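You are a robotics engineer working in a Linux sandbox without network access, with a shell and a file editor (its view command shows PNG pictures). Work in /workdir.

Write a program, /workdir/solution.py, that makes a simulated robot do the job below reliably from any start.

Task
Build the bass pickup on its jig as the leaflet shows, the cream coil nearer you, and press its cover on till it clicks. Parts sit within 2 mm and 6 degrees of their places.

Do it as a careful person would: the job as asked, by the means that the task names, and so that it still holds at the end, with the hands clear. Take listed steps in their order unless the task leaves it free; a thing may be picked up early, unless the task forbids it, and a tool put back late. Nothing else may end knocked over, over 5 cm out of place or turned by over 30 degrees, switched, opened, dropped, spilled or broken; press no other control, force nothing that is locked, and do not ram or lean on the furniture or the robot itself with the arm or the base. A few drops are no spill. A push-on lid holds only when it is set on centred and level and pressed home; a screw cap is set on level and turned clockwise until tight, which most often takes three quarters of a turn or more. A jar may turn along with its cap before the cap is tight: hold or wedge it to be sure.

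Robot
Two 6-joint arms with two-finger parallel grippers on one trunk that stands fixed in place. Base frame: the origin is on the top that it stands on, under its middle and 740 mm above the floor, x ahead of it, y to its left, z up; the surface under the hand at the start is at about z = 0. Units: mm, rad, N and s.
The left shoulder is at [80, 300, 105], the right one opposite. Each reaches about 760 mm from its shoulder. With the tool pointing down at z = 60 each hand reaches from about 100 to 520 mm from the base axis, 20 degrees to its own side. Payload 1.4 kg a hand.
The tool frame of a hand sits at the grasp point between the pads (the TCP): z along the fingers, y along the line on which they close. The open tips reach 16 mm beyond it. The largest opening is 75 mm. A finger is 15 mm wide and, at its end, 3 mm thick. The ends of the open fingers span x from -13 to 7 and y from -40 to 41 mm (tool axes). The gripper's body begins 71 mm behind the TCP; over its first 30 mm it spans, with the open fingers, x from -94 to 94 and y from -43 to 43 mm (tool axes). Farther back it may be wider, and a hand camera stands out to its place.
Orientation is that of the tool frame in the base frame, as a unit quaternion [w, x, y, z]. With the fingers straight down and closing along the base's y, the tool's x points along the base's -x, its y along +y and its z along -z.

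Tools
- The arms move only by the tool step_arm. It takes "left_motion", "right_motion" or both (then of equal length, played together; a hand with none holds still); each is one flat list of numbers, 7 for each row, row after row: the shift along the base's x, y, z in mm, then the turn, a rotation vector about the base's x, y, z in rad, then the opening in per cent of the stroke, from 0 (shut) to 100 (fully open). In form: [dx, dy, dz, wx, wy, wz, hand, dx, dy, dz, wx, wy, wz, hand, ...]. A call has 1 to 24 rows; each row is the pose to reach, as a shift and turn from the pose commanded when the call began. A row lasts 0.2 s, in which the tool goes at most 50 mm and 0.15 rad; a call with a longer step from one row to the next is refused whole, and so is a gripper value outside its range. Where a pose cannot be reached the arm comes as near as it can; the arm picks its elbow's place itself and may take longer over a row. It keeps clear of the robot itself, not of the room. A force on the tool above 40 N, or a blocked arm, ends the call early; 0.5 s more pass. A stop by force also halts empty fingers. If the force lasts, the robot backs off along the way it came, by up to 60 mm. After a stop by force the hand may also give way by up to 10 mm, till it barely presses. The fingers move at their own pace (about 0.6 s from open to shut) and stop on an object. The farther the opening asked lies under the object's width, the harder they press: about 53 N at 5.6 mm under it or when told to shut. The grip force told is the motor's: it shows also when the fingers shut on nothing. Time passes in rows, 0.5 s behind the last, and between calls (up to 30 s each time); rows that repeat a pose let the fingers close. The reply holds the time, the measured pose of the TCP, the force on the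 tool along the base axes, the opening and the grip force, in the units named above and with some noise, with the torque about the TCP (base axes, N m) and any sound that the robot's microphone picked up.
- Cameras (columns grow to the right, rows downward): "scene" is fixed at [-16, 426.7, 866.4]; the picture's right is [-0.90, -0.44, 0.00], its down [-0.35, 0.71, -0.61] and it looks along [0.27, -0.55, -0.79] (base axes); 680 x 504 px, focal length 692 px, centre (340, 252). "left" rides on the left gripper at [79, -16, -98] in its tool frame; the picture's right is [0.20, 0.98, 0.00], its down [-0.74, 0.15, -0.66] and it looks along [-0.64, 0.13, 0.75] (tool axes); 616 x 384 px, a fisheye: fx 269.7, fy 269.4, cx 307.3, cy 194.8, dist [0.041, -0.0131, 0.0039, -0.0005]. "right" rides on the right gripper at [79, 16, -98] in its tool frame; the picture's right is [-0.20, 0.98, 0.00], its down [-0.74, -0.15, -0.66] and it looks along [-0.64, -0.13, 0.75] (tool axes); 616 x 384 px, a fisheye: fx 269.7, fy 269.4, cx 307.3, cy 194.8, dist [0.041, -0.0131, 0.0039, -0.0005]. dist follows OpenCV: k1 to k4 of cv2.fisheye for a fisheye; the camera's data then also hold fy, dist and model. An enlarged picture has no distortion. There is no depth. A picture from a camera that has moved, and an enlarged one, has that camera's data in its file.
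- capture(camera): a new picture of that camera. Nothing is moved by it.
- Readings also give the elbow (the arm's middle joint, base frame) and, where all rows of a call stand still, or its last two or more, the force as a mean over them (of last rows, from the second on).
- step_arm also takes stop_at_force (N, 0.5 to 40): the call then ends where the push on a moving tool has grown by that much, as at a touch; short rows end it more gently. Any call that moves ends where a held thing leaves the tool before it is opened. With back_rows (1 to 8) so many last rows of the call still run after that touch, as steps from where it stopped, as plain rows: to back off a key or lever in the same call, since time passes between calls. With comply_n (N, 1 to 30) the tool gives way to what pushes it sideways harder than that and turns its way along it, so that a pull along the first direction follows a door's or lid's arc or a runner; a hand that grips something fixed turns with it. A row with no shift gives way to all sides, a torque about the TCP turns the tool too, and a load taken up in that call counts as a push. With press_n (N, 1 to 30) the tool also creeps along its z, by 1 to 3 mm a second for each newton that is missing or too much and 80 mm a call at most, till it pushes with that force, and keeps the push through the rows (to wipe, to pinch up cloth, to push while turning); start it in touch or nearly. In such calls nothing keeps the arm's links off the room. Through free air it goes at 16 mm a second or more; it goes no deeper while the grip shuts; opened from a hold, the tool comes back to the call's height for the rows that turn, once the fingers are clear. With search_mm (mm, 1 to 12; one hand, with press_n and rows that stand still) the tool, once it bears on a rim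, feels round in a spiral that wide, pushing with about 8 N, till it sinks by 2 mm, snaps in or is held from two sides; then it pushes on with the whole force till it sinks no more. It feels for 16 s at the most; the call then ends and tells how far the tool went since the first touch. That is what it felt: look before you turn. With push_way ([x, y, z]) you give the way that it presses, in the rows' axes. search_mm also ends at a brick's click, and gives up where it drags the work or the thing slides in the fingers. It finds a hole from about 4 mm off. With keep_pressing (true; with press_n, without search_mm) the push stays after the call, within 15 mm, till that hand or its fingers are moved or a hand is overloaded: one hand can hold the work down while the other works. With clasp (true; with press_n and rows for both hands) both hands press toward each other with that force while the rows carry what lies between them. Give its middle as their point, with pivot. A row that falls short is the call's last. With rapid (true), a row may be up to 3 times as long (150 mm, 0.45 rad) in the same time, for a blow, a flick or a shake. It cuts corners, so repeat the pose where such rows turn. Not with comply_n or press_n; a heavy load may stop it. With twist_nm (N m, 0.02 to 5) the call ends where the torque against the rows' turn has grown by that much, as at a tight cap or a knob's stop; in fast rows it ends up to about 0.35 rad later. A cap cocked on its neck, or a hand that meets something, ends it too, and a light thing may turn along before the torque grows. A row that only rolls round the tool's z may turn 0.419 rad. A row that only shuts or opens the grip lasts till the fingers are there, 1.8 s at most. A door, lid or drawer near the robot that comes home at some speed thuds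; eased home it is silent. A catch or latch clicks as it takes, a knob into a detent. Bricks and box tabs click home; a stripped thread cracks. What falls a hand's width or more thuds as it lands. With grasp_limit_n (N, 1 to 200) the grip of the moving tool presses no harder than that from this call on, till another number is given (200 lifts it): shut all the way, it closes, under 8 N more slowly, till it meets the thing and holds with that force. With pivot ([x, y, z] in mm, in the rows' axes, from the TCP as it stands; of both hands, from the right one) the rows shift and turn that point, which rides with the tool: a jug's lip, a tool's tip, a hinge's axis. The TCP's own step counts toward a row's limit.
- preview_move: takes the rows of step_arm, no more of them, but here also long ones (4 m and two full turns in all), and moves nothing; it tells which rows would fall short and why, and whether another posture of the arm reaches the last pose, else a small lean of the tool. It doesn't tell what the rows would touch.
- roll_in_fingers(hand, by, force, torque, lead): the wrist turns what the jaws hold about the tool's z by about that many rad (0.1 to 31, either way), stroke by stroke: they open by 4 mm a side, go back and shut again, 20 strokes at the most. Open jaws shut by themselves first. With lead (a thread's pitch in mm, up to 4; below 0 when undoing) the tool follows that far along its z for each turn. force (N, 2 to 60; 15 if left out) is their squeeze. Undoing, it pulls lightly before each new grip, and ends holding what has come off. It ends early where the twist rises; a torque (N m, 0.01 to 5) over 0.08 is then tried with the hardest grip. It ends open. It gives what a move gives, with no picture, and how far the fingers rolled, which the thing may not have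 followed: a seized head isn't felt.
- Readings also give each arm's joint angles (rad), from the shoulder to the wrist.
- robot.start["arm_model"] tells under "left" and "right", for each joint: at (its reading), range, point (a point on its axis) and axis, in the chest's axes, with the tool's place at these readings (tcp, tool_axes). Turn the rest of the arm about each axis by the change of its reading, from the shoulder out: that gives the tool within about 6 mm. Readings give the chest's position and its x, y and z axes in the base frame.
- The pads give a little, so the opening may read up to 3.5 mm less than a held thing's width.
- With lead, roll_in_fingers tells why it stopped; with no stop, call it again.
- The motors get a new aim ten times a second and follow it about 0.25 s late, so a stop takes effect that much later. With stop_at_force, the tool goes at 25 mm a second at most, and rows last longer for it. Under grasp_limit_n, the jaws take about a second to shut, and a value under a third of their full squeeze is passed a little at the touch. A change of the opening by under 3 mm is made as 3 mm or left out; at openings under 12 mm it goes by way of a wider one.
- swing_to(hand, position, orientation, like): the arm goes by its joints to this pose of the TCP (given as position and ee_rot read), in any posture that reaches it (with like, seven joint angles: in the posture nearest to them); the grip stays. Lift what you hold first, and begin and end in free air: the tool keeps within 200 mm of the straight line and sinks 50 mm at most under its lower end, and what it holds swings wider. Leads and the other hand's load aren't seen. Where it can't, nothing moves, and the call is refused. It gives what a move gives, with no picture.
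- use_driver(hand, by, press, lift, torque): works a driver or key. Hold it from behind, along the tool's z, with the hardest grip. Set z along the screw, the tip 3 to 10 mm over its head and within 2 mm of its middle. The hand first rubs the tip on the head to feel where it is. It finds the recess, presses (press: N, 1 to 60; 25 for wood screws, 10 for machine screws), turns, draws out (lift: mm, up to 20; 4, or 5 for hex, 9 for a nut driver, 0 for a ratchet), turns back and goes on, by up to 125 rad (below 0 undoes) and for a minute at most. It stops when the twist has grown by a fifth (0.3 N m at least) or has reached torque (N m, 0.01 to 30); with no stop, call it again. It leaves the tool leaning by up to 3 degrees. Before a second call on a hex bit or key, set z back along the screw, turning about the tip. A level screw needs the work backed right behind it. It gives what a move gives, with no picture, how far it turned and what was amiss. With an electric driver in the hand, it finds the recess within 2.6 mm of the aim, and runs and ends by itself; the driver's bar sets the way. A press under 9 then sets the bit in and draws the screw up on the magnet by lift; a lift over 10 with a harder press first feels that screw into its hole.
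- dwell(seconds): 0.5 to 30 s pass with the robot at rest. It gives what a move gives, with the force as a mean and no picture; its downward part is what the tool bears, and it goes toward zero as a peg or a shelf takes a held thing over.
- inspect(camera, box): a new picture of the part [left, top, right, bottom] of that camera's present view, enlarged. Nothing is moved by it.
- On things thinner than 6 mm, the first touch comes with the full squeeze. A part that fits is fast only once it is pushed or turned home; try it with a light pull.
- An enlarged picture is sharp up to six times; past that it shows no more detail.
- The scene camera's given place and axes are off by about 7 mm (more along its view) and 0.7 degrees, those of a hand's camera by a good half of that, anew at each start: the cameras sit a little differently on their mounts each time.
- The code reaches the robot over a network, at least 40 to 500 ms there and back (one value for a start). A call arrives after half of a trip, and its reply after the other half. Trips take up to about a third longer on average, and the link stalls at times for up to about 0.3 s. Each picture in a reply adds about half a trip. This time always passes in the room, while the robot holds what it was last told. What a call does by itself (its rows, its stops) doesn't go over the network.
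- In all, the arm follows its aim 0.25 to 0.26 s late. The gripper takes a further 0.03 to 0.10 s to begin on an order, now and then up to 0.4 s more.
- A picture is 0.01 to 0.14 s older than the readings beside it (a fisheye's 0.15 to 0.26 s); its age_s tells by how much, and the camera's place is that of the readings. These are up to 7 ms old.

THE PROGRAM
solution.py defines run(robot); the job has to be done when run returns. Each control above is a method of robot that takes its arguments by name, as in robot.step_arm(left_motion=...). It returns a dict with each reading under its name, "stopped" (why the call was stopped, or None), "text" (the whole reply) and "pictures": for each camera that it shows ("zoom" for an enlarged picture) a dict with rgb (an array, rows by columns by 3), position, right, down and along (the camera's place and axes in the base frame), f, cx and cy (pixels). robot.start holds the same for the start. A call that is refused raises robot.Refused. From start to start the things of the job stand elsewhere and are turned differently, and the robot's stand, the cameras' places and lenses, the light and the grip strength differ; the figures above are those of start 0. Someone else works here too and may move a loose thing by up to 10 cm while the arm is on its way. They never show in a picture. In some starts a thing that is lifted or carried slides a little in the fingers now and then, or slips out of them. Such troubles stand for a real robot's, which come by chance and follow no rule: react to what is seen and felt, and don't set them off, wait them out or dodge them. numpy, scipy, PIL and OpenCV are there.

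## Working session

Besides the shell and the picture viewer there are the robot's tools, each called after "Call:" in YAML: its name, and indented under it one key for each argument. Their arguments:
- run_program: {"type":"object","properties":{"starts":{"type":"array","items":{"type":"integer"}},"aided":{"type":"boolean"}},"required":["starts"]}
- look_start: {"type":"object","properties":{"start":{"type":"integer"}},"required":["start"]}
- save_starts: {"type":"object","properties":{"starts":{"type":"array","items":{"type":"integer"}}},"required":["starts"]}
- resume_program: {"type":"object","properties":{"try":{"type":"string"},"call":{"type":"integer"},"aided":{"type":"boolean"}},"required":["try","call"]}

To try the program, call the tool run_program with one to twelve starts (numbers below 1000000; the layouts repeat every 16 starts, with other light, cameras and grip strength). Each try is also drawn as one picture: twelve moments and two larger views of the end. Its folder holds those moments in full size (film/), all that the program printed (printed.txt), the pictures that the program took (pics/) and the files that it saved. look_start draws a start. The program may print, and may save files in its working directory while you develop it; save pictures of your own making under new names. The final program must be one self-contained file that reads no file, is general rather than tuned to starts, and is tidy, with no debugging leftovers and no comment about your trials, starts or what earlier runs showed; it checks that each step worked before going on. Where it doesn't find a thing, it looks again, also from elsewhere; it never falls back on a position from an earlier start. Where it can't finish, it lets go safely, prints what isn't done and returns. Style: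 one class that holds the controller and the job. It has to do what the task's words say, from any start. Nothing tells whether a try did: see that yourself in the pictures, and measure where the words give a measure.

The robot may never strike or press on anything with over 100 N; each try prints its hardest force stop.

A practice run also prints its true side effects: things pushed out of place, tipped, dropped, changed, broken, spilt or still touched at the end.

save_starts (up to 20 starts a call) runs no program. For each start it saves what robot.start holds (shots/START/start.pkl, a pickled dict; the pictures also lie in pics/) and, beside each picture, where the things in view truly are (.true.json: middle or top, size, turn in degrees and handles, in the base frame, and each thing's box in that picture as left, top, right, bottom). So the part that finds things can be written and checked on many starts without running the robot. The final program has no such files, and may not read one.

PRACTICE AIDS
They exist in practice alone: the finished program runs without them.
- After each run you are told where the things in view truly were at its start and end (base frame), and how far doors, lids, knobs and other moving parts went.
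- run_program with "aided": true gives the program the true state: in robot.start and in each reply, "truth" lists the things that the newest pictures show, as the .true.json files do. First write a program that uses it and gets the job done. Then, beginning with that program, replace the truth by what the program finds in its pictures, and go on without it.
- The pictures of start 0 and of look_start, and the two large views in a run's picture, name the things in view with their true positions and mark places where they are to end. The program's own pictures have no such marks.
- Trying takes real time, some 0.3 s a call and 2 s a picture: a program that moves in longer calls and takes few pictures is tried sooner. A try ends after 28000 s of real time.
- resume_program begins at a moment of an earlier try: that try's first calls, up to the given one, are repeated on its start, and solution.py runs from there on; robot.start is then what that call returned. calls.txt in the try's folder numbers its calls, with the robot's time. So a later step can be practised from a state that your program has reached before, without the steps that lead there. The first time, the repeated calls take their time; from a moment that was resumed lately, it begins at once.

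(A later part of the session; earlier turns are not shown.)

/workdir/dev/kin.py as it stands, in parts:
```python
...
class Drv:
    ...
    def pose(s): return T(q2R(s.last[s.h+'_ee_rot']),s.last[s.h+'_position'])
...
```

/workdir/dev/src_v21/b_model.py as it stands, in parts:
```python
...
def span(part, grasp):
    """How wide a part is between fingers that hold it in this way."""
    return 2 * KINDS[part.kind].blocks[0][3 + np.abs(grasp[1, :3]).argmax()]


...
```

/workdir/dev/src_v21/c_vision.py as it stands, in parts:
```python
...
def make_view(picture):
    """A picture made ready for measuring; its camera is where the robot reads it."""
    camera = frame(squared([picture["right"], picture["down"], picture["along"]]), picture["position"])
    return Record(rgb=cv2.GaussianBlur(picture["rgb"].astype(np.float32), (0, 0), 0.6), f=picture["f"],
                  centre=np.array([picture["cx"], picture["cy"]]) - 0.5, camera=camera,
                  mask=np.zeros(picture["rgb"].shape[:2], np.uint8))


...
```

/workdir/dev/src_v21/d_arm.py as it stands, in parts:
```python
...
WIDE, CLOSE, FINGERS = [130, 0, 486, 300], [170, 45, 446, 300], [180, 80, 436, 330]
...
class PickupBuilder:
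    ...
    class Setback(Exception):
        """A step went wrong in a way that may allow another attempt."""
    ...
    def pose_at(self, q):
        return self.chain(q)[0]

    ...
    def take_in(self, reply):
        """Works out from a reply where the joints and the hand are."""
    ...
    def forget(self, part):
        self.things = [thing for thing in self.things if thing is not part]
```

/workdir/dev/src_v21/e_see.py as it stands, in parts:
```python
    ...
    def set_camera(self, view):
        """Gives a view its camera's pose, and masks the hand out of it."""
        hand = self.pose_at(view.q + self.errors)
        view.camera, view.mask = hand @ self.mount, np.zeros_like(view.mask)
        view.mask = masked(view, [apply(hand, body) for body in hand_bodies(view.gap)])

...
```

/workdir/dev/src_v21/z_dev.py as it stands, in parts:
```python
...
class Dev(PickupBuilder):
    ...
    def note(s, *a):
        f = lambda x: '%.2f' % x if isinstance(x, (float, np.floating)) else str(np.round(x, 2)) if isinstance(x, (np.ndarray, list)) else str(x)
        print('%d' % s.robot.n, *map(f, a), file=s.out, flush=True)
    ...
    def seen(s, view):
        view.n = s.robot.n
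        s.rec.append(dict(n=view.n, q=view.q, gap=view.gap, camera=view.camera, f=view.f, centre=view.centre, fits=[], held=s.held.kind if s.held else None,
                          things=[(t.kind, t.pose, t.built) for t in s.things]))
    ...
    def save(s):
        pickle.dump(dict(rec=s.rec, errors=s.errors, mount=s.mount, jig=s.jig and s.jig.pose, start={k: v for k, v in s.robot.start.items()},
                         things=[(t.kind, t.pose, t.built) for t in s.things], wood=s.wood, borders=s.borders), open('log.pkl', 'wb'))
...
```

```bash
cd /workdir; grep -H -B3 "slipped out" runs/0[23]*/notes.txt | grep -E "SETBACK|left the tool|grip " | cut -c1-170
```

```text
runs/025_start105/notes.txt-52 !! stopped in row 8 (right hand): the held thing left the tool; the commanded pose is now the measured one stopped in row 8 (right hand): t
runs/025_start105/notes.txt:52 SETBACK the plate slipped out of the fingers
runs/025_start105/notes.txt-289 !! stopped in row 6 (right hand): the held thing left the tool; the commanded pose is now the measured one stopped in row 6 (right hand): 
runs/025_start105/notes.txt:290 SETBACK the pole slipped out of the fingers
runs/025_start127/notes.txt-80 !! stopped in row 6 (right hand): the held thing left the tool; the commanded pose is now the measured one stopped in row 6 (right hand): t
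runs/025_start127/notes.txt:80 SETBACK the magnet slipped out of the fingers
runs/025_start127/notes.txt-123 !! stopped in row 3 (right hand): the held thing left the tool; the commanded pose is now the measured one stopped in row 3 (right hand): 
runs/025_start127/notes.txt:128 SETBACK the magnet slipped out of the fingers
runs/027_start135/notes.txt-97 !! stopped in row 4 (right hand): the held thing left the tool; the commanded pose is now the measured one stopped in row 4 (right hand): t
runs/027_start135/notes.txt:97 SETBACK at seat the magnet slipped out of the fingers
runs/027_start135/notes.txt-365 grip 20.50 31.90
runs/027_start135/notes.txt-366 !! stopped in row 5 (right hand): the held thing left the tool; the commanded pose is now the measured one stopped in row 5 (right hand): 
runs/027_start135/notes.txt:366 SETBACK the cream coil slipped out of the fingers 
runs/027_start140/notes.txt-57 grip 53.10 40.70
runs/027_start140/notes.txt-58 !! stopped in row 5 (right hand): the held thing left the tool; the commanded pose is now the measured one stopped in row 5 (right hand): t
runs/027_start140/notes.txt:58 SETBACK the plate slipped out of the fingers 
runs/027_start143/notes.txt-88 !! stopped in row 4 (right hand): the held thing left the tool; the commanded pose is now the measured one stopped in row 4 (right hand): t
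runs/027_start143/notes.txt:88 SETBACK the magnet slipped out of the fingers 
runs/027_start143/notes.txt-181 !! stopped in row 5 (right hand): the held thing left the tool; the commanded pose is now the measured one stopped in row 5 (right hand): 
runs/027_start143/notes.txt:181 SETBACK the magnet slipped out of the fingers 
runs/030_start159/notes.txt-462 !! stopped in row 7 (right hand): the held thing left the tool; the commanded pose is now the measured one stopped in row 7 (right hand): 
runs/030_start159/notes.txt:462 SETBACK the pole slipped out of the fingers 
runs/035_start181/notes.txt-61 !! stopped in row 9 (right hand): the held thing left the tool; the commanded pose is now the measured one stopped in row 9 (right hand): t
runs/035_start181/notes.txt:61 SETBACK the plate slipped out of the fingers 
runs/035_start181/notes.txt-572 grip 51.40 24.60
runs/035_start181/notes.txt-573 !! stopped in row 6 (right hand): the held thing left the tool; the commanded pose is now the measured one stopped in row 6 (right hand): 
runs/035_start181/notes.txt:573 SETBACK the cover slipped out of the fingers 
runs/036_start184/notes.txt-62 !! stopped in row 5 (right hand): the held thing left the tool; the commanded pose is now the measured one stopped in row 5 (right hand): t
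runs/036_start184/notes.txt:62 SETBACK the plate slipped out of the fingers 
runs/036_start187/notes.txt-57 grip 53.00 41.40
runs/036_start187/notes.txt-58 !! stopped in row 3 (right hand): the held thing left the tool; the commanded pose is now the measured one stopped in row 3 (right hand): t
runs/036_start187/notes.txt:58 SETBACK the plate slipped out of the fingers 
runs/036_start187/notes.txt:138 SETBACK at seat the plate slipped out of the fingers
runs/036_start190/notes.txt-263 grip 20.70 30.30
runs/036_start190/notes.txt-264 !! stopped in row 5 (right hand): the held thing left the tool; the commanded pose is now the measured one stopped in row 5 (right hand): 
runs/036_start190/notes.txt:264 SETBACK the black coil slipped out of the fingers 
```

```bash
cd /workdir; ls runs | wc -l
```

```text
89
```

```bash
cd /workdir; for x in "025_start105 52" "025_start105 289" "025_start127 80" "025_start127 123" "027_start143 88" "027_start143 181" "030_start159 462" "035_start181 61" "036_start184 62"; do set -- $x; echo "--- $1 $2"; awk -v n=$2 '$1>=n-8 && $1<=n' runs/$1/notes.txt | cut -c1-110; done; cat dev/hook_truth.py; cat dev/build.py
```

```text
--- 025_start105 52
44   fit plate 0.98 167 [-0.31  0.33  0.39 -0.29 -0.   -0.14]
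44 track 0.98
46   fit plate 0.97 169 [-1.06 -0.05 -0.43 -0.08 -0.15  0.23]
46 track 0.97
48 down [-0.45  0.64 -0.06] [2.1 2.9 4.3]
49 grip 53.00 40.10
49 grasp [ 0.    2.31 -0.    0.18  0.   -0.01]
50   fit plate 0.65 147 [-0.11 -0.02  0.09  0.4   0.15 -0.01]
50   fit plate 0.48 145 [-2.73  0.02  0.07  0.13 -0.05 -0.02]
50   fit plate 0.51 144 [-1.85  0.01  0.05  0.31  0.03 -0.02]
50   fit plate 0.47 148 [ 0.62  0.02  0.03  0.34  0.04 -0.05]
50   fit plate 0.39 145 [ 2.6   0.03 -0.01  0.03  0.15 -0.03]
50   fit plate 0.98 147 [-0.61 -0.07  0.41  0.19  1.72 -0.23]
50   fit plate 0.58 141 [ 0.01 -0.04  2.23  0.18 -2.79  0.11]
50   fit plate 0.53 150 [-0.14 -0.09 -0.49  0.04  3.26 -0.31]
50   fit plate 0.98 147 [-0.6  -0.07  0.37  0.16  1.7  -0.23]
50   fit plate 0.37 142 [ 0.85  0.04 -1.77  0.14 -3.82  0.09]
50   fit plate 0.55 150 [-0.92 -0.03 -1.75  0.04  4.46 -0.28]
50 held 0.98 [-0.61 -0.07  0.41  0.19  1.72 -0.23] [0.65 0.51 0.98]
52 !! stopped in row 8 (right hand): the held thing left the tool; the commanded pose is now the measured one 
52 SETBACK the plate slipped out of the fingers
--- 025_start105 289
282   fit pole 0.84 72 [ 0.1   0.46  0.   -0.   -0.   -0.  ]
282 track 0.84
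284 down [1.   0.1  1.58] [-0.9 -0.9 -0.9]
285 down [ 0.16  0.3  -0.92] [1.1 1.4 0.8]
286 down [-0.13 -0.5  -0.22] [-0.4 -0.8 -0.9]
287 grip 8.20 41.40
287 grasp [-0.   -1.76  0.   -0.34  0.    0.27]
288   fit pole 0.55 28 [-0.17 -0.02 -0.02 -0.04 -0.04 -0.  ]
288   fit pole 0.70 34 [-2.39  0.03  0.01 -0.01  0.02  0.  ]
288   fit pole 0.68 35 [-2.32  0.03 -0.02 -0.01 -0.03  0.  ]
288   fit pole 0.30 26 [ 1.53  0.01 -0.01 -0.03 -0.01 -0.  ]
288   fit pole 0.36 25 [ 2.87  0.01 -0.01 -0.01 -0.01  0.  ]
288   fit pole 0.75 30 [-0.66 -0.03 -0.04  0.03  0.25  0.  ]
288   fit pole 0.77 26 [ 1.89  0.    0.24  0.02 -5.6   0.  ]
288   fit pole 0.41 31 [-2.1   0.01 -0.21 -0.01  5.97  0.  ]
288   fit pole 0.67 31 [ 0.23 -0.02 -1.7   0.05  0.45  0.  ]
288   fit pole 0.39 30 [ 1.72 -0.01 -1.79  0.07 -5.83  0.  ]
288   fit pole 0.73 34 [-1.64 -0.01 -1.77  0.05  5.31 -0.  ]
288   fit pole 0.67 33 [ 0.25 -0.03 -3.59  0.13  0.02 -0.  ]
288   fit pole 0.29 37 [ 0.83 -0.04 -3.97  0.06 -5.94  0.  ]
288   fit pole 0.50 34 [-1.17 -0.04 -3.3   0.08  6.12 -0.  ]
288   fit pole 0.55 35 [ 1.15 -0.01 -5.21  0.03  0.32 -0.  ]
288   fit pole 0.22 37 [ 1.92 -0.   -5.77 -0.01 -5.75 -0.  ]
288   fit pole 0.39 38 [-1.52  0.01 -5.88  0.    6.25 -0.  ]
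288 held 0.68 [-2.32  0.03 -0.02 -0.01 -0.03  0.  ] [0.55 0.7  0.77]
289 !! stopped in row 6 (right hand): the held thing left the tool; the commanded pose is now the measured one
--- 025_start127 80
75 down [0.57 0.41 0.99] [-0.3 -0.5  1.3]
76 down [0.33 0.24 0.3 ] [-1.   0.4  0.6]
77 grip 11.00 29.60
77 grasp [ 0.   -0.15  0.   -0.02  0.    0.1 ]
78   fit magnet 0.91 39 [ 0.36 -0.1   0.1   0.15 -0.01  0.02]
78   fit magnet 0.80 42 [-3.02  0.03 -0.01 -0.02 -0.04 -0.14]
78   fit magnet 0.91 40 [-1.89  0.04 -0.03 -0.03 -0.05 -0.14]
78   fit magnet 0.97 39 [ 0.45  0.04 -0.01 -0.01 -0.14 -0.2 ]
78   fit magnet 0.88 39 [ 2.84 -0.08  0.03  0.1   0.03  0.01]
78 held 0.97 [ 0.45  0.04 -0.01 -0.01 -0.14 -0.2 ] [0.91 0.97 0.  ]
80 !! stopped in row 6 (right hand): the held thing left the tool; the commanded pose is now the measured one 
80 SETBACK the magnet slipped out of the fingers
--- 025_start127 123
117 down [0.67 0.56 1.05] [ 0.8 -0.3  0.9]
118 down [-0.27 -0.38 -0.48] [0.8 0.3 0.4]
119 grip 11.30 28.10
119 grasp [ 0.   -0.25  0.   -0.03  0.    0.18]
120   fit magnet 0.82 40 [ 0.35 -0.12  0.07  0.19  0.02  0.05]
120   fit magnet 0.76 41 [-3.77 -0.12  0.01  0.22  0.01  0.08]
120   fit magnet 0.92 39 [-1.9  -0.11  0.01  0.2   0.03  0.11]
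120   fit magnet 0.76 39 [ 1.53 -0.12  0.03  0.21  0.01  0.08]
120   fit magnet 0.79 39 [ 3.08 -0.12  0.04  0.21 -0.    0.05]
120 held 0.92 [-1.9  -0.11  0.01  0.2   0.03  0.11] [0.82 0.92 0.  ]
123 !! stopped in row 3 (right hand): the held thing left the tool; the commanded pose is now the measured one
--- 027_start143 88
81 down [-0.06 -0.36  1.46] [ 0.7 -0.5 -0.1]
82 down [-0.41 -0.42 -0.93] [-1.5 -1.7 -0.3]
83 down [-0.21 -0.32 -0.93] [-0.5 -1.3  0.6]
84 down [1.06 1.06 0.85] [-0.7 -1.9  0.6]
85 grip 10.90 30.40
85 grasp [ 0.    1.35  0.   -0.05  0.    0.05]
87   fit magnet 1.00 41 [ 0.32 -0.05  0.06  0.05 -0.03 -0.03]
87 held 1.00 [ 0.32 -0.05  0.06  0.05 -0.03 -0.03] [1. 0. 0.]
88 !! stopped in row 4 (right hand): the held thing left the tool; the commanded pose is now the measured one 
88 SETBACK the magnet slipped out of the fingers 
--- 027_start143 181
176 down [-0.34 -0.    1.55] [-0.3 -0.8 -0.3]
177 down [ 0.33  0.18 -0.45] [ 0.2 -0.6  0.1]
178 grip 11.20 32.50
178 grasp [ 0.   -0.51  0.   -0.08  0.    0.11]
180   fit magnet 0.97 42 [-0.01  0.08 -0.04 -0.13  0.03  0.04]
180 held 0.97 [-0.01  0.08 -0.04 -0.13  0.03  0.04] [0.97 0.   0.  ]
181 !! stopped in row 5 (right hand): the held thing left the tool; the commanded pose is now the measured one
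181 SETBACK the magnet slipped out of the fingers 
--- 030_start159 462
455 track 0.89 0.01 7.77
457 down [ 1.11 -0.04  0.68] [-0.7 -0.4  0.3]
458 grip 8.30 44.30
458 grasp [ 0.    0.86  0.   -0.19 -0.   -0.12]
460 held 0.84 [ 0.27  0.02  0.04  0.02  0.08 -0.  ] [0.84 0.88 0.  ]
461 preview every row is in reach
462 !! stopped in row 7 (right hand): the held thing left the tool; the commanded pose is now the measured one
462 SETBACK the pole slipped out of the fingers 
462 == pole [ 252. -253.    8.] 0.00 790.30
462 plan 1.73 0.00 15.00 25.50 3.25 0
--- 035_start181 61
56 down [-0.83 -0.52 -0.47] [2.6 1.3 0.6]
57 grip 52.90 49.50
57 grasp [-0.    0.   -0.   -0.29  0.    0.11]
60 held 0.69 [-2.43 -0.05  0.19 -0.95 -0.42 -0.23] [0.41 0.69 0.64]
61 !! stopped in row 9 (right hand): the held thing left the tool; the commanded pose is now the measured one 
61 SETBACK the plate slipped out of the fingers 
--- 036_start184 62
54   touch 1 2.97 [-0.1 -1.5  2.1]
54 felt -1.44 [-0.1 -1.5  2.1]
58 down [-0.22  0.42  0.81] [ 0.4 -1.6  4. ]
59 grip 53.10 40.60
59 grasp [ 0.    0.49 -0.    0.02 -0.    0.19]
61 held 0.99 [-0.23 -0.06  0.99  0.14 -0.31  0.34] [0.77 0.76 0.99]
62 !! stopped in row 5 (right hand): the held thing left the tool; the commanded pose is now the measured one 
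62 SETBACK the plate slipped out of the fingers 
NAMES={'base plate':'plate','bar magnet':'magnet','maple spacer':'spacer','cream coil':'cream coil','black coil':'black coil','pole piece':'pole','pickup cover':'cover','pickup parts board':'mat'}
def true_things(s):
    out=[]
    for t in pickle.load(open('/workdir/dev/truth.pkl','rb'))[32+s%16]:
        if t['name'] in NAMES:
            k=NAMES[t['name']];c=np.array(t['centre']);P=shift(c[0],c[1],t['foot_top_z'][0])@turn(t['yaw'])
            if k=='pole' and c[2]<6: P=shift(c[0],c[1],4.75)@turn(t['yaw'],90)@shift(z=-12)
            out.append(new_thing(k,P))
    return out
class Hook(Dev):
    def find_parts(s):
        s.save()
        n=int(os.getcwd().split('start')[-1]);L=true_things(n);s.things+=L
        for t in L+[s.jig]:
            x,y=KINDS[t.kind].blocks[0][3:5];s.ground+=list(apply(t.pose,corners(x+5,y+5,0,0))[:,:2])
        for t in L:
            if t.kind not in('mat','pole'):
                V=[v for v in s.views if len(visible_edges(v,t.pose,KINDS[t.kind].edges,v.mask)[0])>.5*(KINDS[t.kind].edges[:,9]==0).sum()]
                F=[fit_edges(v,slide_onto(v,t.pose,KINDS[t.kind].edges,v.mask,10),KINDS[t.kind].edges,spread(5,3,8 if t.kind=='plate' else 1,4),reach=6) for v in V]
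                if F:
                    f=max(F,key=lambda f:f.share*f.count);s.note('init',t.kind,f.share,offset(t.pose,f.pose)*[1,1,1,57,57,57]);t.pose=f.pose
    def experiment(s,part,host,local,seat,lift):
        s.note('at',offset(seat,part.pose)*[1,1,1,57,57,57],lift,s.reading['right_wrist_force'])
        try:
            seat=s.aim(host,local);s.note('vis',offset(seat,part.pose)*[1,1,1,57,57,57])
        except s.Setback as e: s.note(e)
import sys,glob,re
mode=sys.argv[1] if len(sys.argv)>1 else 'dev'
F=sorted(glob.glob('/workdir/dev/src/[a-y]_*.py'));s=''.join(open(f).read() for f in F)
if mode=='dev': s+=open('/workdir/dev/src/z_dev.py').read().replace("exec(open('/workdir/dev/hook.py').read())",open('/workdir/dev/hook.py').read())
else: s=''.join(l for l in s.splitlines(True) if not l.rstrip().endswith('#D'))+'\n\ndef run(robot):\n    PickupBuilder(robot).run()\n'
open(sys.argv[2] if len(sys.argv)>2 else '/workdir/solution.py','w').write(s);compile(s,'solution','exec');print(mode,s.count('\n'),'lines')
```

```bash
cd /workdir; cat > dev/hook_drop.py <<'EOF'
NAMES={'base plate':'plate','bar magnet':'magnet','maple spacer':'spacer','cream coil':'cream coil','black coil':'black coil','pole piece':'pole','pickup cover':'cover','pickup parts board':'mat'}
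class Hook(Dev):
    """practice harness: lets parts fall during the carry to test the recovery"""
    def __init__(s,robot):
        s.fuse=None; s.true={}; s.dropped=None; s.surveys=0
        s.rng=np.random.default_rng(int(os.getcwd().split('start')[-1])+SEED)
        s.left={k:int(s.rng.random()<p)*n for k,p,n in PLAN}
        super().__init__(robot)
    def close_on(s,part,width):
        super().close_on(part,width)
        s.fuse=None
        if s.left.get(part.kind) and (part.kind!='pole' or s.rng.random()<0.4):
            s.left[part.kind]-=1; s.fuse=int(s.rng.integers(3,14))
    def play(s,poses,**o):
        if s.held and s.fuse is not None:
            if s.fuse>=len(poses)-1 and not o: s.fuse-=len(poses)-1
            elif o: s.fuse=None
            else:
                k=s.fuse; s.fuse=None; part=s.held
                P=(poses+poses[-1:]*3)[:k+3][:24]
                rows=np.array(s.rows(s.pose_at(s.q),P)).reshape(-1,7)
                rows[min(k,22):,6]=min(100,(span(part,part.grasp)+5)/0.75)
                s.take_in(s.robot.step_arm(right_motion=rows.ravel().tolist()))
                s.note('DROP',part.kind,part.pose[:3,3],s.reading['text'].count('thud'))
                s.held=None; s.forget(part); s.dropped=part.kind; s.surveys=0; s.true={}
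                raise s.Setback(f"the {part.kind} slipped out of the fingers")
        return super().play(poses,**o)
    def look(s,box=WIDE):
        r=s.robot.inspect(camera="right",box=box)
        for t in r.get('truth',[]):
            if t['name'] in NAMES: s.true[(NAMES[t['name']],)+tuple(np.round(np.array(t['centre'][:2])/6))]=t
        view=make_view(r["pictures"]["zoom"]); view.q,view.gap=s.q,s.gap; s.set_camera(view); s.seen(view)
        return view
    def find_parts(s,thorough=False):
        super().find_parts(thorough)
        if s.dropped:
            for k,t in s.true.items():
                if k[0]==s.dropped: s.note('TRUE',k[0],np.array(t['centre']),np.array(t['foot_top_z']),t['yaw'])
            s.surveys+=1
            if s.surveys>4: raise RuntimeError('harness: too many surveys')
    def build(s,*a):
        try:
            r=super().build(*a); s.surveys=0; return r
        finally: s.save()
SEED=0
PLAN=[('plate',.5,1),('magnet',.9,2),('spacer',.8,2),('black coil',.7,1),('cream coil',.7,1),('pole',.9,2),('cover',.7,1)]
EOF
cp dev/hook_drop.py dev/hook.py; python3 dev/build.py dev
```

```text
dev 1881 lines
```

Call:
run_program:
  starts: [32,33,38,40,42,45]
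  aided: true

```text
start 32: the program ran to its end; ended at 1004 s after 415 calls; force stops 0; side effects: bp spacer0 is still touched; bp spacer1 is still touched; picture: runs/037_start32/film.png
truly, at the start (base frame, mm): base plate middle [242.0, 90.0, 20.0], turned 85.0 degrees; bar magnet middle [324.0, 36.0, 18.0], turned -90.0 degrees; maple spacer middle [413.0, -82.0, 18.0], turned -90.0 degrees; maple spacer middle [379.0, -82.0, 18.0], turned -90.0 degrees; cream coil middle [252.0, 71.0, 7.0], turned -64.0 degrees; black coil middle [64.0, -106.0, 7.0], turned -37.0 degrees; pole piece middle [272.0, -239.0, 12.0], turned -26.0 degrees; pole piece middle [439.0, -23.0, 12.0], turned -8.0 degrees; pole piece middle [329.0, -58.0, 20.0], turned 172.0 degrees; pole piece middle [459.0, -191.0, 12.0], turned 145.0 degrees; pole piece middle [464.0, -294.0, 12.0], turned -3.0 degrees; pole piece middle [410.0, 130.0, 12.0], turned -104.0 degrees; pole piece middle [456.0, 28.0, 12.0], turned -163.0 degrees; pole piece middle [234.0, -188.0, 12.0], turned 55.0 degrees; pickup cover middle [203.0, -267.0, 11.0], turned 57.0 degrees; soundhole humidifier middle [408.0, -418.0, 37.0], turned -90.0 degrees
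truly, at the end (base frame, mm): base plate middle [217.0, -82.0, 25.0], turned 90.0 degrees; bar magnet middle [217.0, -83.0, 23.0], turned -91.0 degrees; maple spacer middle [262.0, -333.0, 163.0], turned 171.0 degrees; maple spacer middle [266.0, -334.0, 157.0], turned 171.0 degrees; cream coil middle [252.0, 71.0, 7.0], turned -64.0 degrees; black coil middle [64.0, -106.0, 7.0], turned -37.0 degrees; pole piece middle [272.0, -239.0, 12.0], turned -26.0 degrees; pole piece middle [439.0, -23.0, 12.0], turned -8.0 degrees; pole piece middle [329.0, -58.0, 20.0], turned 172.0 degrees; pole piece middle [459.0, -191.0, 12.0], turned 145.0 degrees; pole piece middle [464.0, -294.0, 12.0], turned -3.0 degrees; pole piece middle [410.0, 130.0, 12.0], turned -104.0 degrees; pole piece middle [456.0, 28.0, 12.0], turned -163.0 degrees; pole piece middle [234.0, -188.0, 12.0], turned 55.0 degrees; pickup cover middle [203.0, -267.0, 11.0], turned 57.0 degrees; string wax stick middle [290.0, -418.0, 34.0], turned -90.0 degrees
Trying again: the plate does not show in its seat.
Trying again: the magnet slipped out of the fingers.
Trying again: the magnet slipped out of the fingers.
Trying again: the spacer slipped out of the fingers.
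Trying again: the spacer slipped out of the fingers.
Trying again: no grasp of the spacer is within reach.
Trying again: no grasp of the spacer is within reach.
Trying again: no grasp of the spacer is within reach.
Trying again: no grasp of the spacer is within reach.
Trying again: no grasp of the spacer is within reach.
Trying again: no grasp of the spacer is within reach.
Trying again: no grasp of the spacer is within reach.
Trying again: no grasp of the spacer is within reach.
Trying again: no grasp of the spacer is within reach.
Trying again: no grasp of the spacer is within reach.
Stopped: the spacer could not be put in its place. Not fitted: spacer, spacer, black coil, cream coil, pole, pole, pole, pole, pole, pole, pole, pole, cover.

start 33: the program ran to its end; ended at 1055 s after 497 calls; force stops 0; side effects: none; picture: runs/037_start33/film.png
truly, at the start (base frame, mm): base plate middle [165.0, -193.0, 7.0], turned 61.0 degrees; bar magnet middle [374.0, -14.0, 18.0], turned -90.0 degrees; maple spacer middle [463.0, -132.0, 18.0], turned -90.0 degrees; maple spacer middle [429.0, -132.0, 18.0], turned -90.0 degrees; cream coil middle [294.0, -21.0, 7.0], turned -15.0 degrees; black coil middle [135.0, -39.0, 7.0], turned 60.0 degrees; pole piece middle [498.0, -358.0, 12.0], turned -159.0 degrees; pole piece middle [394.0, 81.0, 12.0], turned -177.0 degrees; pole piece middle [508.0, -114.0, 12.0], turned 28.0 degrees; pole piece middle [501.0, -215.0, 12.0], turned 53.0 degrees; pole piece middle [503.0, -183.0, 12.0], turned 107.0 degrees; pole piece middle [377.0, -354.0, 12.0], turned 8.0 degrees; pole piece middle [189.0, -58.0, 12.0], turned 77.0 degrees; pole piece middle [319.0, -273.0, 12.0], turned 10.0 degrees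; pickup cover middle [190.0, -335.0, 11.0], turned -44.0 degrees; guitar polish bottle middle [399.0, -468.0, 45.0], turned -90.0 degrees
truly, at the end (base frame, mm): base plate middle [267.0, -132.0, 25.0], turned 90.0 degrees; bar magnet middle [267.0, -132.0, 23.0], turned 90.0 degrees; maple spacer middle [287.0, -132.0, 23.0], turned -90.0 degrees; maple spacer middle [248.0, -132.0, 23.0], turned -90.0 degrees; cream coil middle [339.0, -46.0, 11.0], turned -79.0 degrees; black coil middle [279.0, -132.0, 32.0], turned 91.0 degrees; pole piece middle [498.0, -358.0, 12.0], turned -159.0 degrees; pole piece middle [394.0, 81.0, 12.0], turned -177.0 degrees; pole piece middle [508.0, -114.0, 12.0], turned 28.0 degrees; pole piece middle [501.0, -215.0, 12.0], turned 53.0 degrees; pole piece middle [503.0, -183.0, 12.0], turned 107.0 degrees; pole piece middle [377.0, -354.0, 12.0], turned 8.0 degrees; pole piece middle [189.0, -58.0, 12.0], turned 77.0 degrees; pole piece middle [319.0, -273.0, 12.0], turned 10.0 degrees; pickup cover middle [190.0, -335.0, 11.0], turned -44.0 degrees; fret oil bottle middle [281.0, -468.0, 37.0], turned -90.0 degrees
Trying again: the magnet slipped out of the fingers.
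Trying again: the fingers did not get down beside the magnet.
Trying again: the magnet slipped out of the fingers.
Trying again: the black coil slipped out of the fingers.
Trying again: the cream coil slipped out of the fingers.
Trying again: no cream coil was found.
Trying again: the cream coil is not where it was seen.
Stopped: harness: too many surveys. Not fitted: cream coil, pole, pole, pole, pole, pole, pole, pole, pole, cover.

start 38: the program ran to its end; ended at 592 s after 252 calls; force stops 0; side effects: none; picture: runs/037_start38/film.png
truly, at the start (base frame, mm): base plate middle [439.0, -14.0, 22.0], turned -90.0 degrees; bar magnet middle [374.0, -14.0, 18.0], turned -90.0 degrees; maple spacer middle [463.0, -132.0, 18.0], turned -90.0 degrees; maple spacer middle [429.0, -132.0, 18.0], turned -90.0 degrees; cream coil middle [190.0, -182.0, 7.0], turned 120.0 degrees; black coil middle [311.0, 37.0, 7.0], turned -91.0 degrees; pole piece middle [274.0, -281.0, 12.0], turned -57.0 degrees; pole piece middle [445.0, -384.0, 12.0], turned -14.0 degrees; pole piece middle [407.0, -371.0, 12.0], turned -140.0 degrees; pole piece middle [326.0, -232.0, 12.0], turned -171.0 degrees; pole piece middle [254.0, 47.0, 12.0], turned -49.0 degrees; pole piece middle [209.0, -92.0, 12.0], turned -104.0 degrees; pole piece middle [517.0, -159.0, 12.0], turned 36.0 degrees; pole piece middle [175.0, -311.0, 12.0], turned 119.0 degrees; pickup cover middle [67.0, -108.0, 11.0], turned -36.0 degrees; guitar polish bottle middle [399.0, -468.0, 45.0], turned -90.0 degrees
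truly, at the end (base frame, mm): base plate middle [332.0, -101.0, 17.0], turned -90.0 degrees; bar magnet middle [375.0, -14.0, 18.0], turned -90.0 degrees; maple spacer middle [463.0, -132.0, 18.0], turned -90.0 degrees; maple spacer middle [429.0, -132.0, 18.0], turned -90.0 degrees; cream coil middle [190.0, -182.0, 7.0], turned 120.0 degrees; black coil middle [311.0, 37.0, 7.0], turned -91.0 degrees; pole piece middle [274.0, -281.0, 12.0], turned -57.0 degrees; pole piece middle [445.0, -384.0, 12.0], turned -14.0 degrees; pole piece middle [407.0, -371.0, 12.0], turned -140.0 degrees; pole piece middle [326.0, -232.0, 12.0], turned -171.0 degrees; pole piece middle [254.0, 47.0, 12.0], turned -49.0 degrees; pole piece middle [209.0, -92.0, 12.0], turned -104.0 degrees; pole piece middle [517.0, -159.0, 12.0], turned 36.0 degrees; pole piece middle [175.0, -311.0, 12.0], turned 119.0 degrees; pickup cover middle [67.0, -108.0, 11.0], turned -36.0 degrees; pickup parts board middle [418.0, -132.0, 8.0], turned -90.0 degrees
Trying again: the plate slipped out of the fingers.
Trying again: the fingers did not get down beside the plate.
Trying again: the hand did not get where it was sent.
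Trying again: the hand did not get where it was sent.
Trying again: the hand did not get where it was sent.
Trying again: the hand did not get where it was sent.
Trying again: the hand did not get where it was sent.
Trying again: the hand did not get where it was sent.
Trying again: the hand did not get where it was sent.
Trying again: the fingers did not get down beside the plate.
Trying again: the fingers did not get down beside the plate.
Trying again: the fingers did not get down beside the plate.
Stopped: the plate could not be put in its place. Not fitted: plate, magnet, spacer, spacer, black coil, cream coil, pole, pole, pole, pole, pole, pole, pole, pole, cover.

start 40: the program ran to its end; ended at 1390 s after 660 calls; force stops 0; side effects: none; picture: runs/037_start40/film.png
truly, at the start (base frame, mm): base plate middle [150.0, 15.0, 7.0], turned -56.0 degrees; bar magnet middle [374.0, -14.0, 18.0], turned -90.0 degrees; maple spacer middle [463.0, -132.0, 18.0], turned -90.0 degrees; maple spacer middle [429.0, -132.0, 18.0], turned -90.0 degrees; cream coil middle [241.0, 28.0, 7.0], turned -33.0 degrees; black coil middle [175.0, -79.0, 7.0], turned 29.0 degrees; pole piece middle [175.0, -140.0, 12.0], turned -127.0 degrees; pole piece middle [502.0, -302.0, 12.0], turned 126.0 degrees; pole piece middle [246.0, -267.0, 12.0], turned -49.0 degrees; pole piece middle [495.0, -80.0, 12.0], turned 32.0 degrees; pole piece middle [325.0, -245.0, 12.0], turned 10.0 degrees; pole piece middle [482.0, 73.0, 12.0], turned 46.0 degrees; pole piece middle [489.0, -21.0, 12.0], turned 100.0 degrees; pole piece middle [134.0, -207.0, 12.0], turned 131.0 degrees; pickup cover middle [187.0, -340.0, 11.0], turned 174.0 degrees; guitar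 polish bottle middle [399.0, -468.0, 45.0], turned -90.0 degrees
truly, at the end (base frame, mm): base plate middle [267.0, -132.0, 25.0], turned -90.0 degrees; bar magnet middle [267.0, -132.0, 23.0], turned -90.0 degrees; maple spacer middle [286.0, -133.0, 23.0], turned -90.0 degrees; cream coil middle [256.0, -132.0, 32.0], turned -90.0 degrees; black coil middle [279.0, -133.0, 32.0], turned 90.0 degrees; pole piece middle [279.0, -104.0, 32.0], turned 67.0 degrees; pole piece middle [255.0, -161.0, 32.0], turned 34.0 degrees; pole piece middle [278.0, -142.0, 32.0], turned -56.0 degrees; pole piece middle [256.0, -123.0, 32.0], turned -101.0 degrees; pole piece middle [279.0, -161.0, 32.0], turned 10.0 degrees; pole piece middle [255.0, -141.0, 32.0], turned 46.0 degrees; pole piece middle [255.0, -103.0, 32.0], turned 113.0 degrees; pole piece middle [278.0, -123.0, 32.0], turned 124.0 degrees; pickup cover middle [267.0, -132.0, 31.0], turned -89.0 degrees; pickup parts board middle [417.0, -132.0, 8.0], turned -90.0 degrees; short tone bar middle [279.0, 593.0, 7.0], turned 0.0 degrees
Trying again: the magnet slipped out of the fingers.
Trying again: the magnet slipped out of the fingers.
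Trying again: the black coil slipped out of the fingers.
Trying again: the cream coil slipped out of the fingers.
Trying again: the cover slipped out of the fingers.
The pickup is built and its cover has clicked home.

start 42: the program ran to its end; ended at 1788 s after 837 calls; force stops 0; side effects: none; picture: runs/037_start42/film.png
truly, at the start (base frame, mm): base plate middle [133.0, 7.0, 14.0], turned -15.0 degrees; bar magnet middle [374.0, -14.0, 18.0], turned -90.0 degrees; maple spacer middle [463.0, -132.0, 18.0], turned -90.0 degrees; maple spacer middle [429.0, -132.0, 18.0], turned -90.0 degrees; cream coil middle [126.0, -151.0, 7.0], turned -7.0 degrees; black coil middle [142.0, -39.0, 7.0], turned -167.0 degrees; pole piece middle [368.0, -261.0, 20.0], turned -64.0 degrees; pole piece middle [320.0, -138.0, 12.0], turned -40.0 degrees; pole piece middle [509.0, -300.0, 12.0], turned 7.0 degrees; pole piece middle [502.0, -204.0, 12.0], turned -155.0 degrees; pole piece middle [391.0, -70.0, 20.0], turned -21.0 degrees; pole piece middle [321.0, -235.0, 12.0], turned -124.0 degrees; pole piece middle [374.0, -107.0, 20.0], turned -173.0 degrees; pole piece middle [162.0, -192.0, 12.0], turned -71.0 degrees; pickup cover middle [247.0, -351.0, 11.0], turned -162.0 degrees; guitar polish bottle middle [399.0, -468.0, 45.0], turned -90.0 degrees
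truly, at the end (base frame, mm): base plate middle [267.0, -132.0, 25.0], turned 90.0 degrees; bar magnet middle [267.0, -132.0, 23.0], turned 90.0 degrees; maple spacer middle [247.0, -132.0, 23.0], turned 90.0 degrees; maple spacer middle [286.0, -133.0, 23.0], turned 90.0 degrees; cream coil middle [255.0, -133.0, 32.0], turned 90.0 degrees; black coil middle [278.0, -133.0, 32.0], turned -90.0 degrees; pole piece middle [255.0, -161.0, 32.0], turned -64.0 degrees; pole piece middle [278.0, -123.0, 32.0], turned -36.0 degrees; pole piece middle [278.0, -161.0, 32.0], turned 101.0 degrees; pole piece middle [255.0, -104.0, 32.0], turned 122.0 degrees; pole piece middle [255.0, -142.0, 32.0], turned -21.0 degrees; pole piece middle [278.0, -142.0, 32.0], turned -34.0 degrees; pole piece middle [255.0, -123.0, 32.0], turned -100.0 degrees; pole piece middle [278.0, -104.0, 32.0], turned 151.0 degrees; pickup cover middle [267.0, -132.0, 31.0], turned -89.0 degrees; pickup parts board middle [417.0, -132.0, 8.0], turned -90.0 degrees
Trying again: the magnet slipped out of the fingers.
Trying again: the magnet slipped out of the fingers.
Trying again: the magnet is not home.
Trying again: the black coil slipped out of the fingers.
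Trying again: the cream coil slipped out of the fingers.
The pickup is built and its cover has clicked home.

start 45: the program ran to its end; ended at 798 s after 348 calls; force stops 0; side effects: none; picture: runs/037_start45/film.png
truly, at the start (base frame, mm): base plate middle [266.0, 16.0, 16.0], turned -104.0 degrees; bar magnet middle [374.0, -14.0, 18.0], turned -90.0 degrees; maple spacer middle [463.0, -132.0, 18.0], turned -90.0 degrees; maple spacer middle [429.0, -132.0, 18.0], turned -90.0 degrees; cream coil middle [298.0, 34.0, 7.0], turned -82.0 degrees; black coil middle [151.0, -34.0, 7.0], turned -161.0 degrees; pole piece middle [460.0, -80.0, 20.0], turned 97.0 degrees; pole piece middle [366.0, -250.0, 20.0], turned -21.0 degrees; pole piece middle [345.0, -71.0, 12.0], turned -17.0 degrees; pole piece middle [521.0, -99.0, 12.0], turned -38.0 degrees; pole piece middle [169.0, -152.0, 12.0], turned 98.0 degrees; pole piece middle [399.0, -371.0, 12.0], turned 81.0 degrees; pole piece middle [508.0, 30.0, 12.0], turned 120.0 degrees; pole piece middle [524.0, -58.0, 12.0], turned 58.0 degrees; pickup cover middle [174.0, -227.0, 11.0], turned 149.0 degrees; guitar polish bottle middle [399.0, -468.0, 45.0], turned -90.0 degrees
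truly, at the end (base frame, mm): base plate middle [267.0, -132.0, 25.0], turned -90.0 degrees; bar magnet middle [268.0, -133.0, 23.0], turned -90.0 degrees; maple spacer middle [411.0, -127.0, 11.0], turned -93.0 degrees; maple spacer middle [389.0, -129.0, 11.0], turned -110.0 degrees; cream coil middle [295.0, 35.0, 7.0], turned -85.0 degrees; black coil middle [151.0, -34.0, 7.0], turned -161.0 degrees; pole piece middle [460.0, -80.0, 20.0], turned 97.0 degrees; pole piece middle [366.0, -250.0, 20.0], turned -21.0 degrees; pole piece middle [345.0, -71.0, 12.0], turned -17.0 degrees; pole piece middle [521.0, -99.0, 12.0], turned -38.0 degrees; pole piece middle [169.0, -152.0, 12.0], turned 98.0 degrees; pole piece middle [399.0, -371.0, 12.0], turned 81.0 degrees; pole piece middle [508.0, 30.0, 12.0], turned 120.0 degrees; pole piece middle [524.0, -58.0, 12.0], turned 58.0 degrees; pickup cover middle [174.0, -227.0, 11.0], turned 149.0 degrees; pickup parts board middle [417.0, -132.0, 8.0], turned -90.0 degrees
Trying again: the magnet slipped out of the fingers.
Trying again: the magnet slipped out of the fingers.
Trying again: the spacer slipped out of the fingers.
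Trying again: the spacer slipped out of the fingers.
Trying again: the spacer is not where it was seen.
Trying again: the spacer is not where it was seen.
Trying again: the spacer is not where it was seen.
Trying again: no grasp of the spacer is within reach.
Trying again: no grasp of the spacer is within reach.
Trying again: no grasp of the spacer is within reach.
Trying again: no grasp of the spacer is within reach.
Trying again: the spacer is not where it was seen.
Trying again: no grasp of the spacer is within reach.
Trying again: no grasp of the spacer is within reach.
Stopped: the spacer could not be put in its place. Not fitted: spacer, spacer, black coil, cream coil, pole, pole, pole, pole, pole, pole, pole, pole, cover.
```

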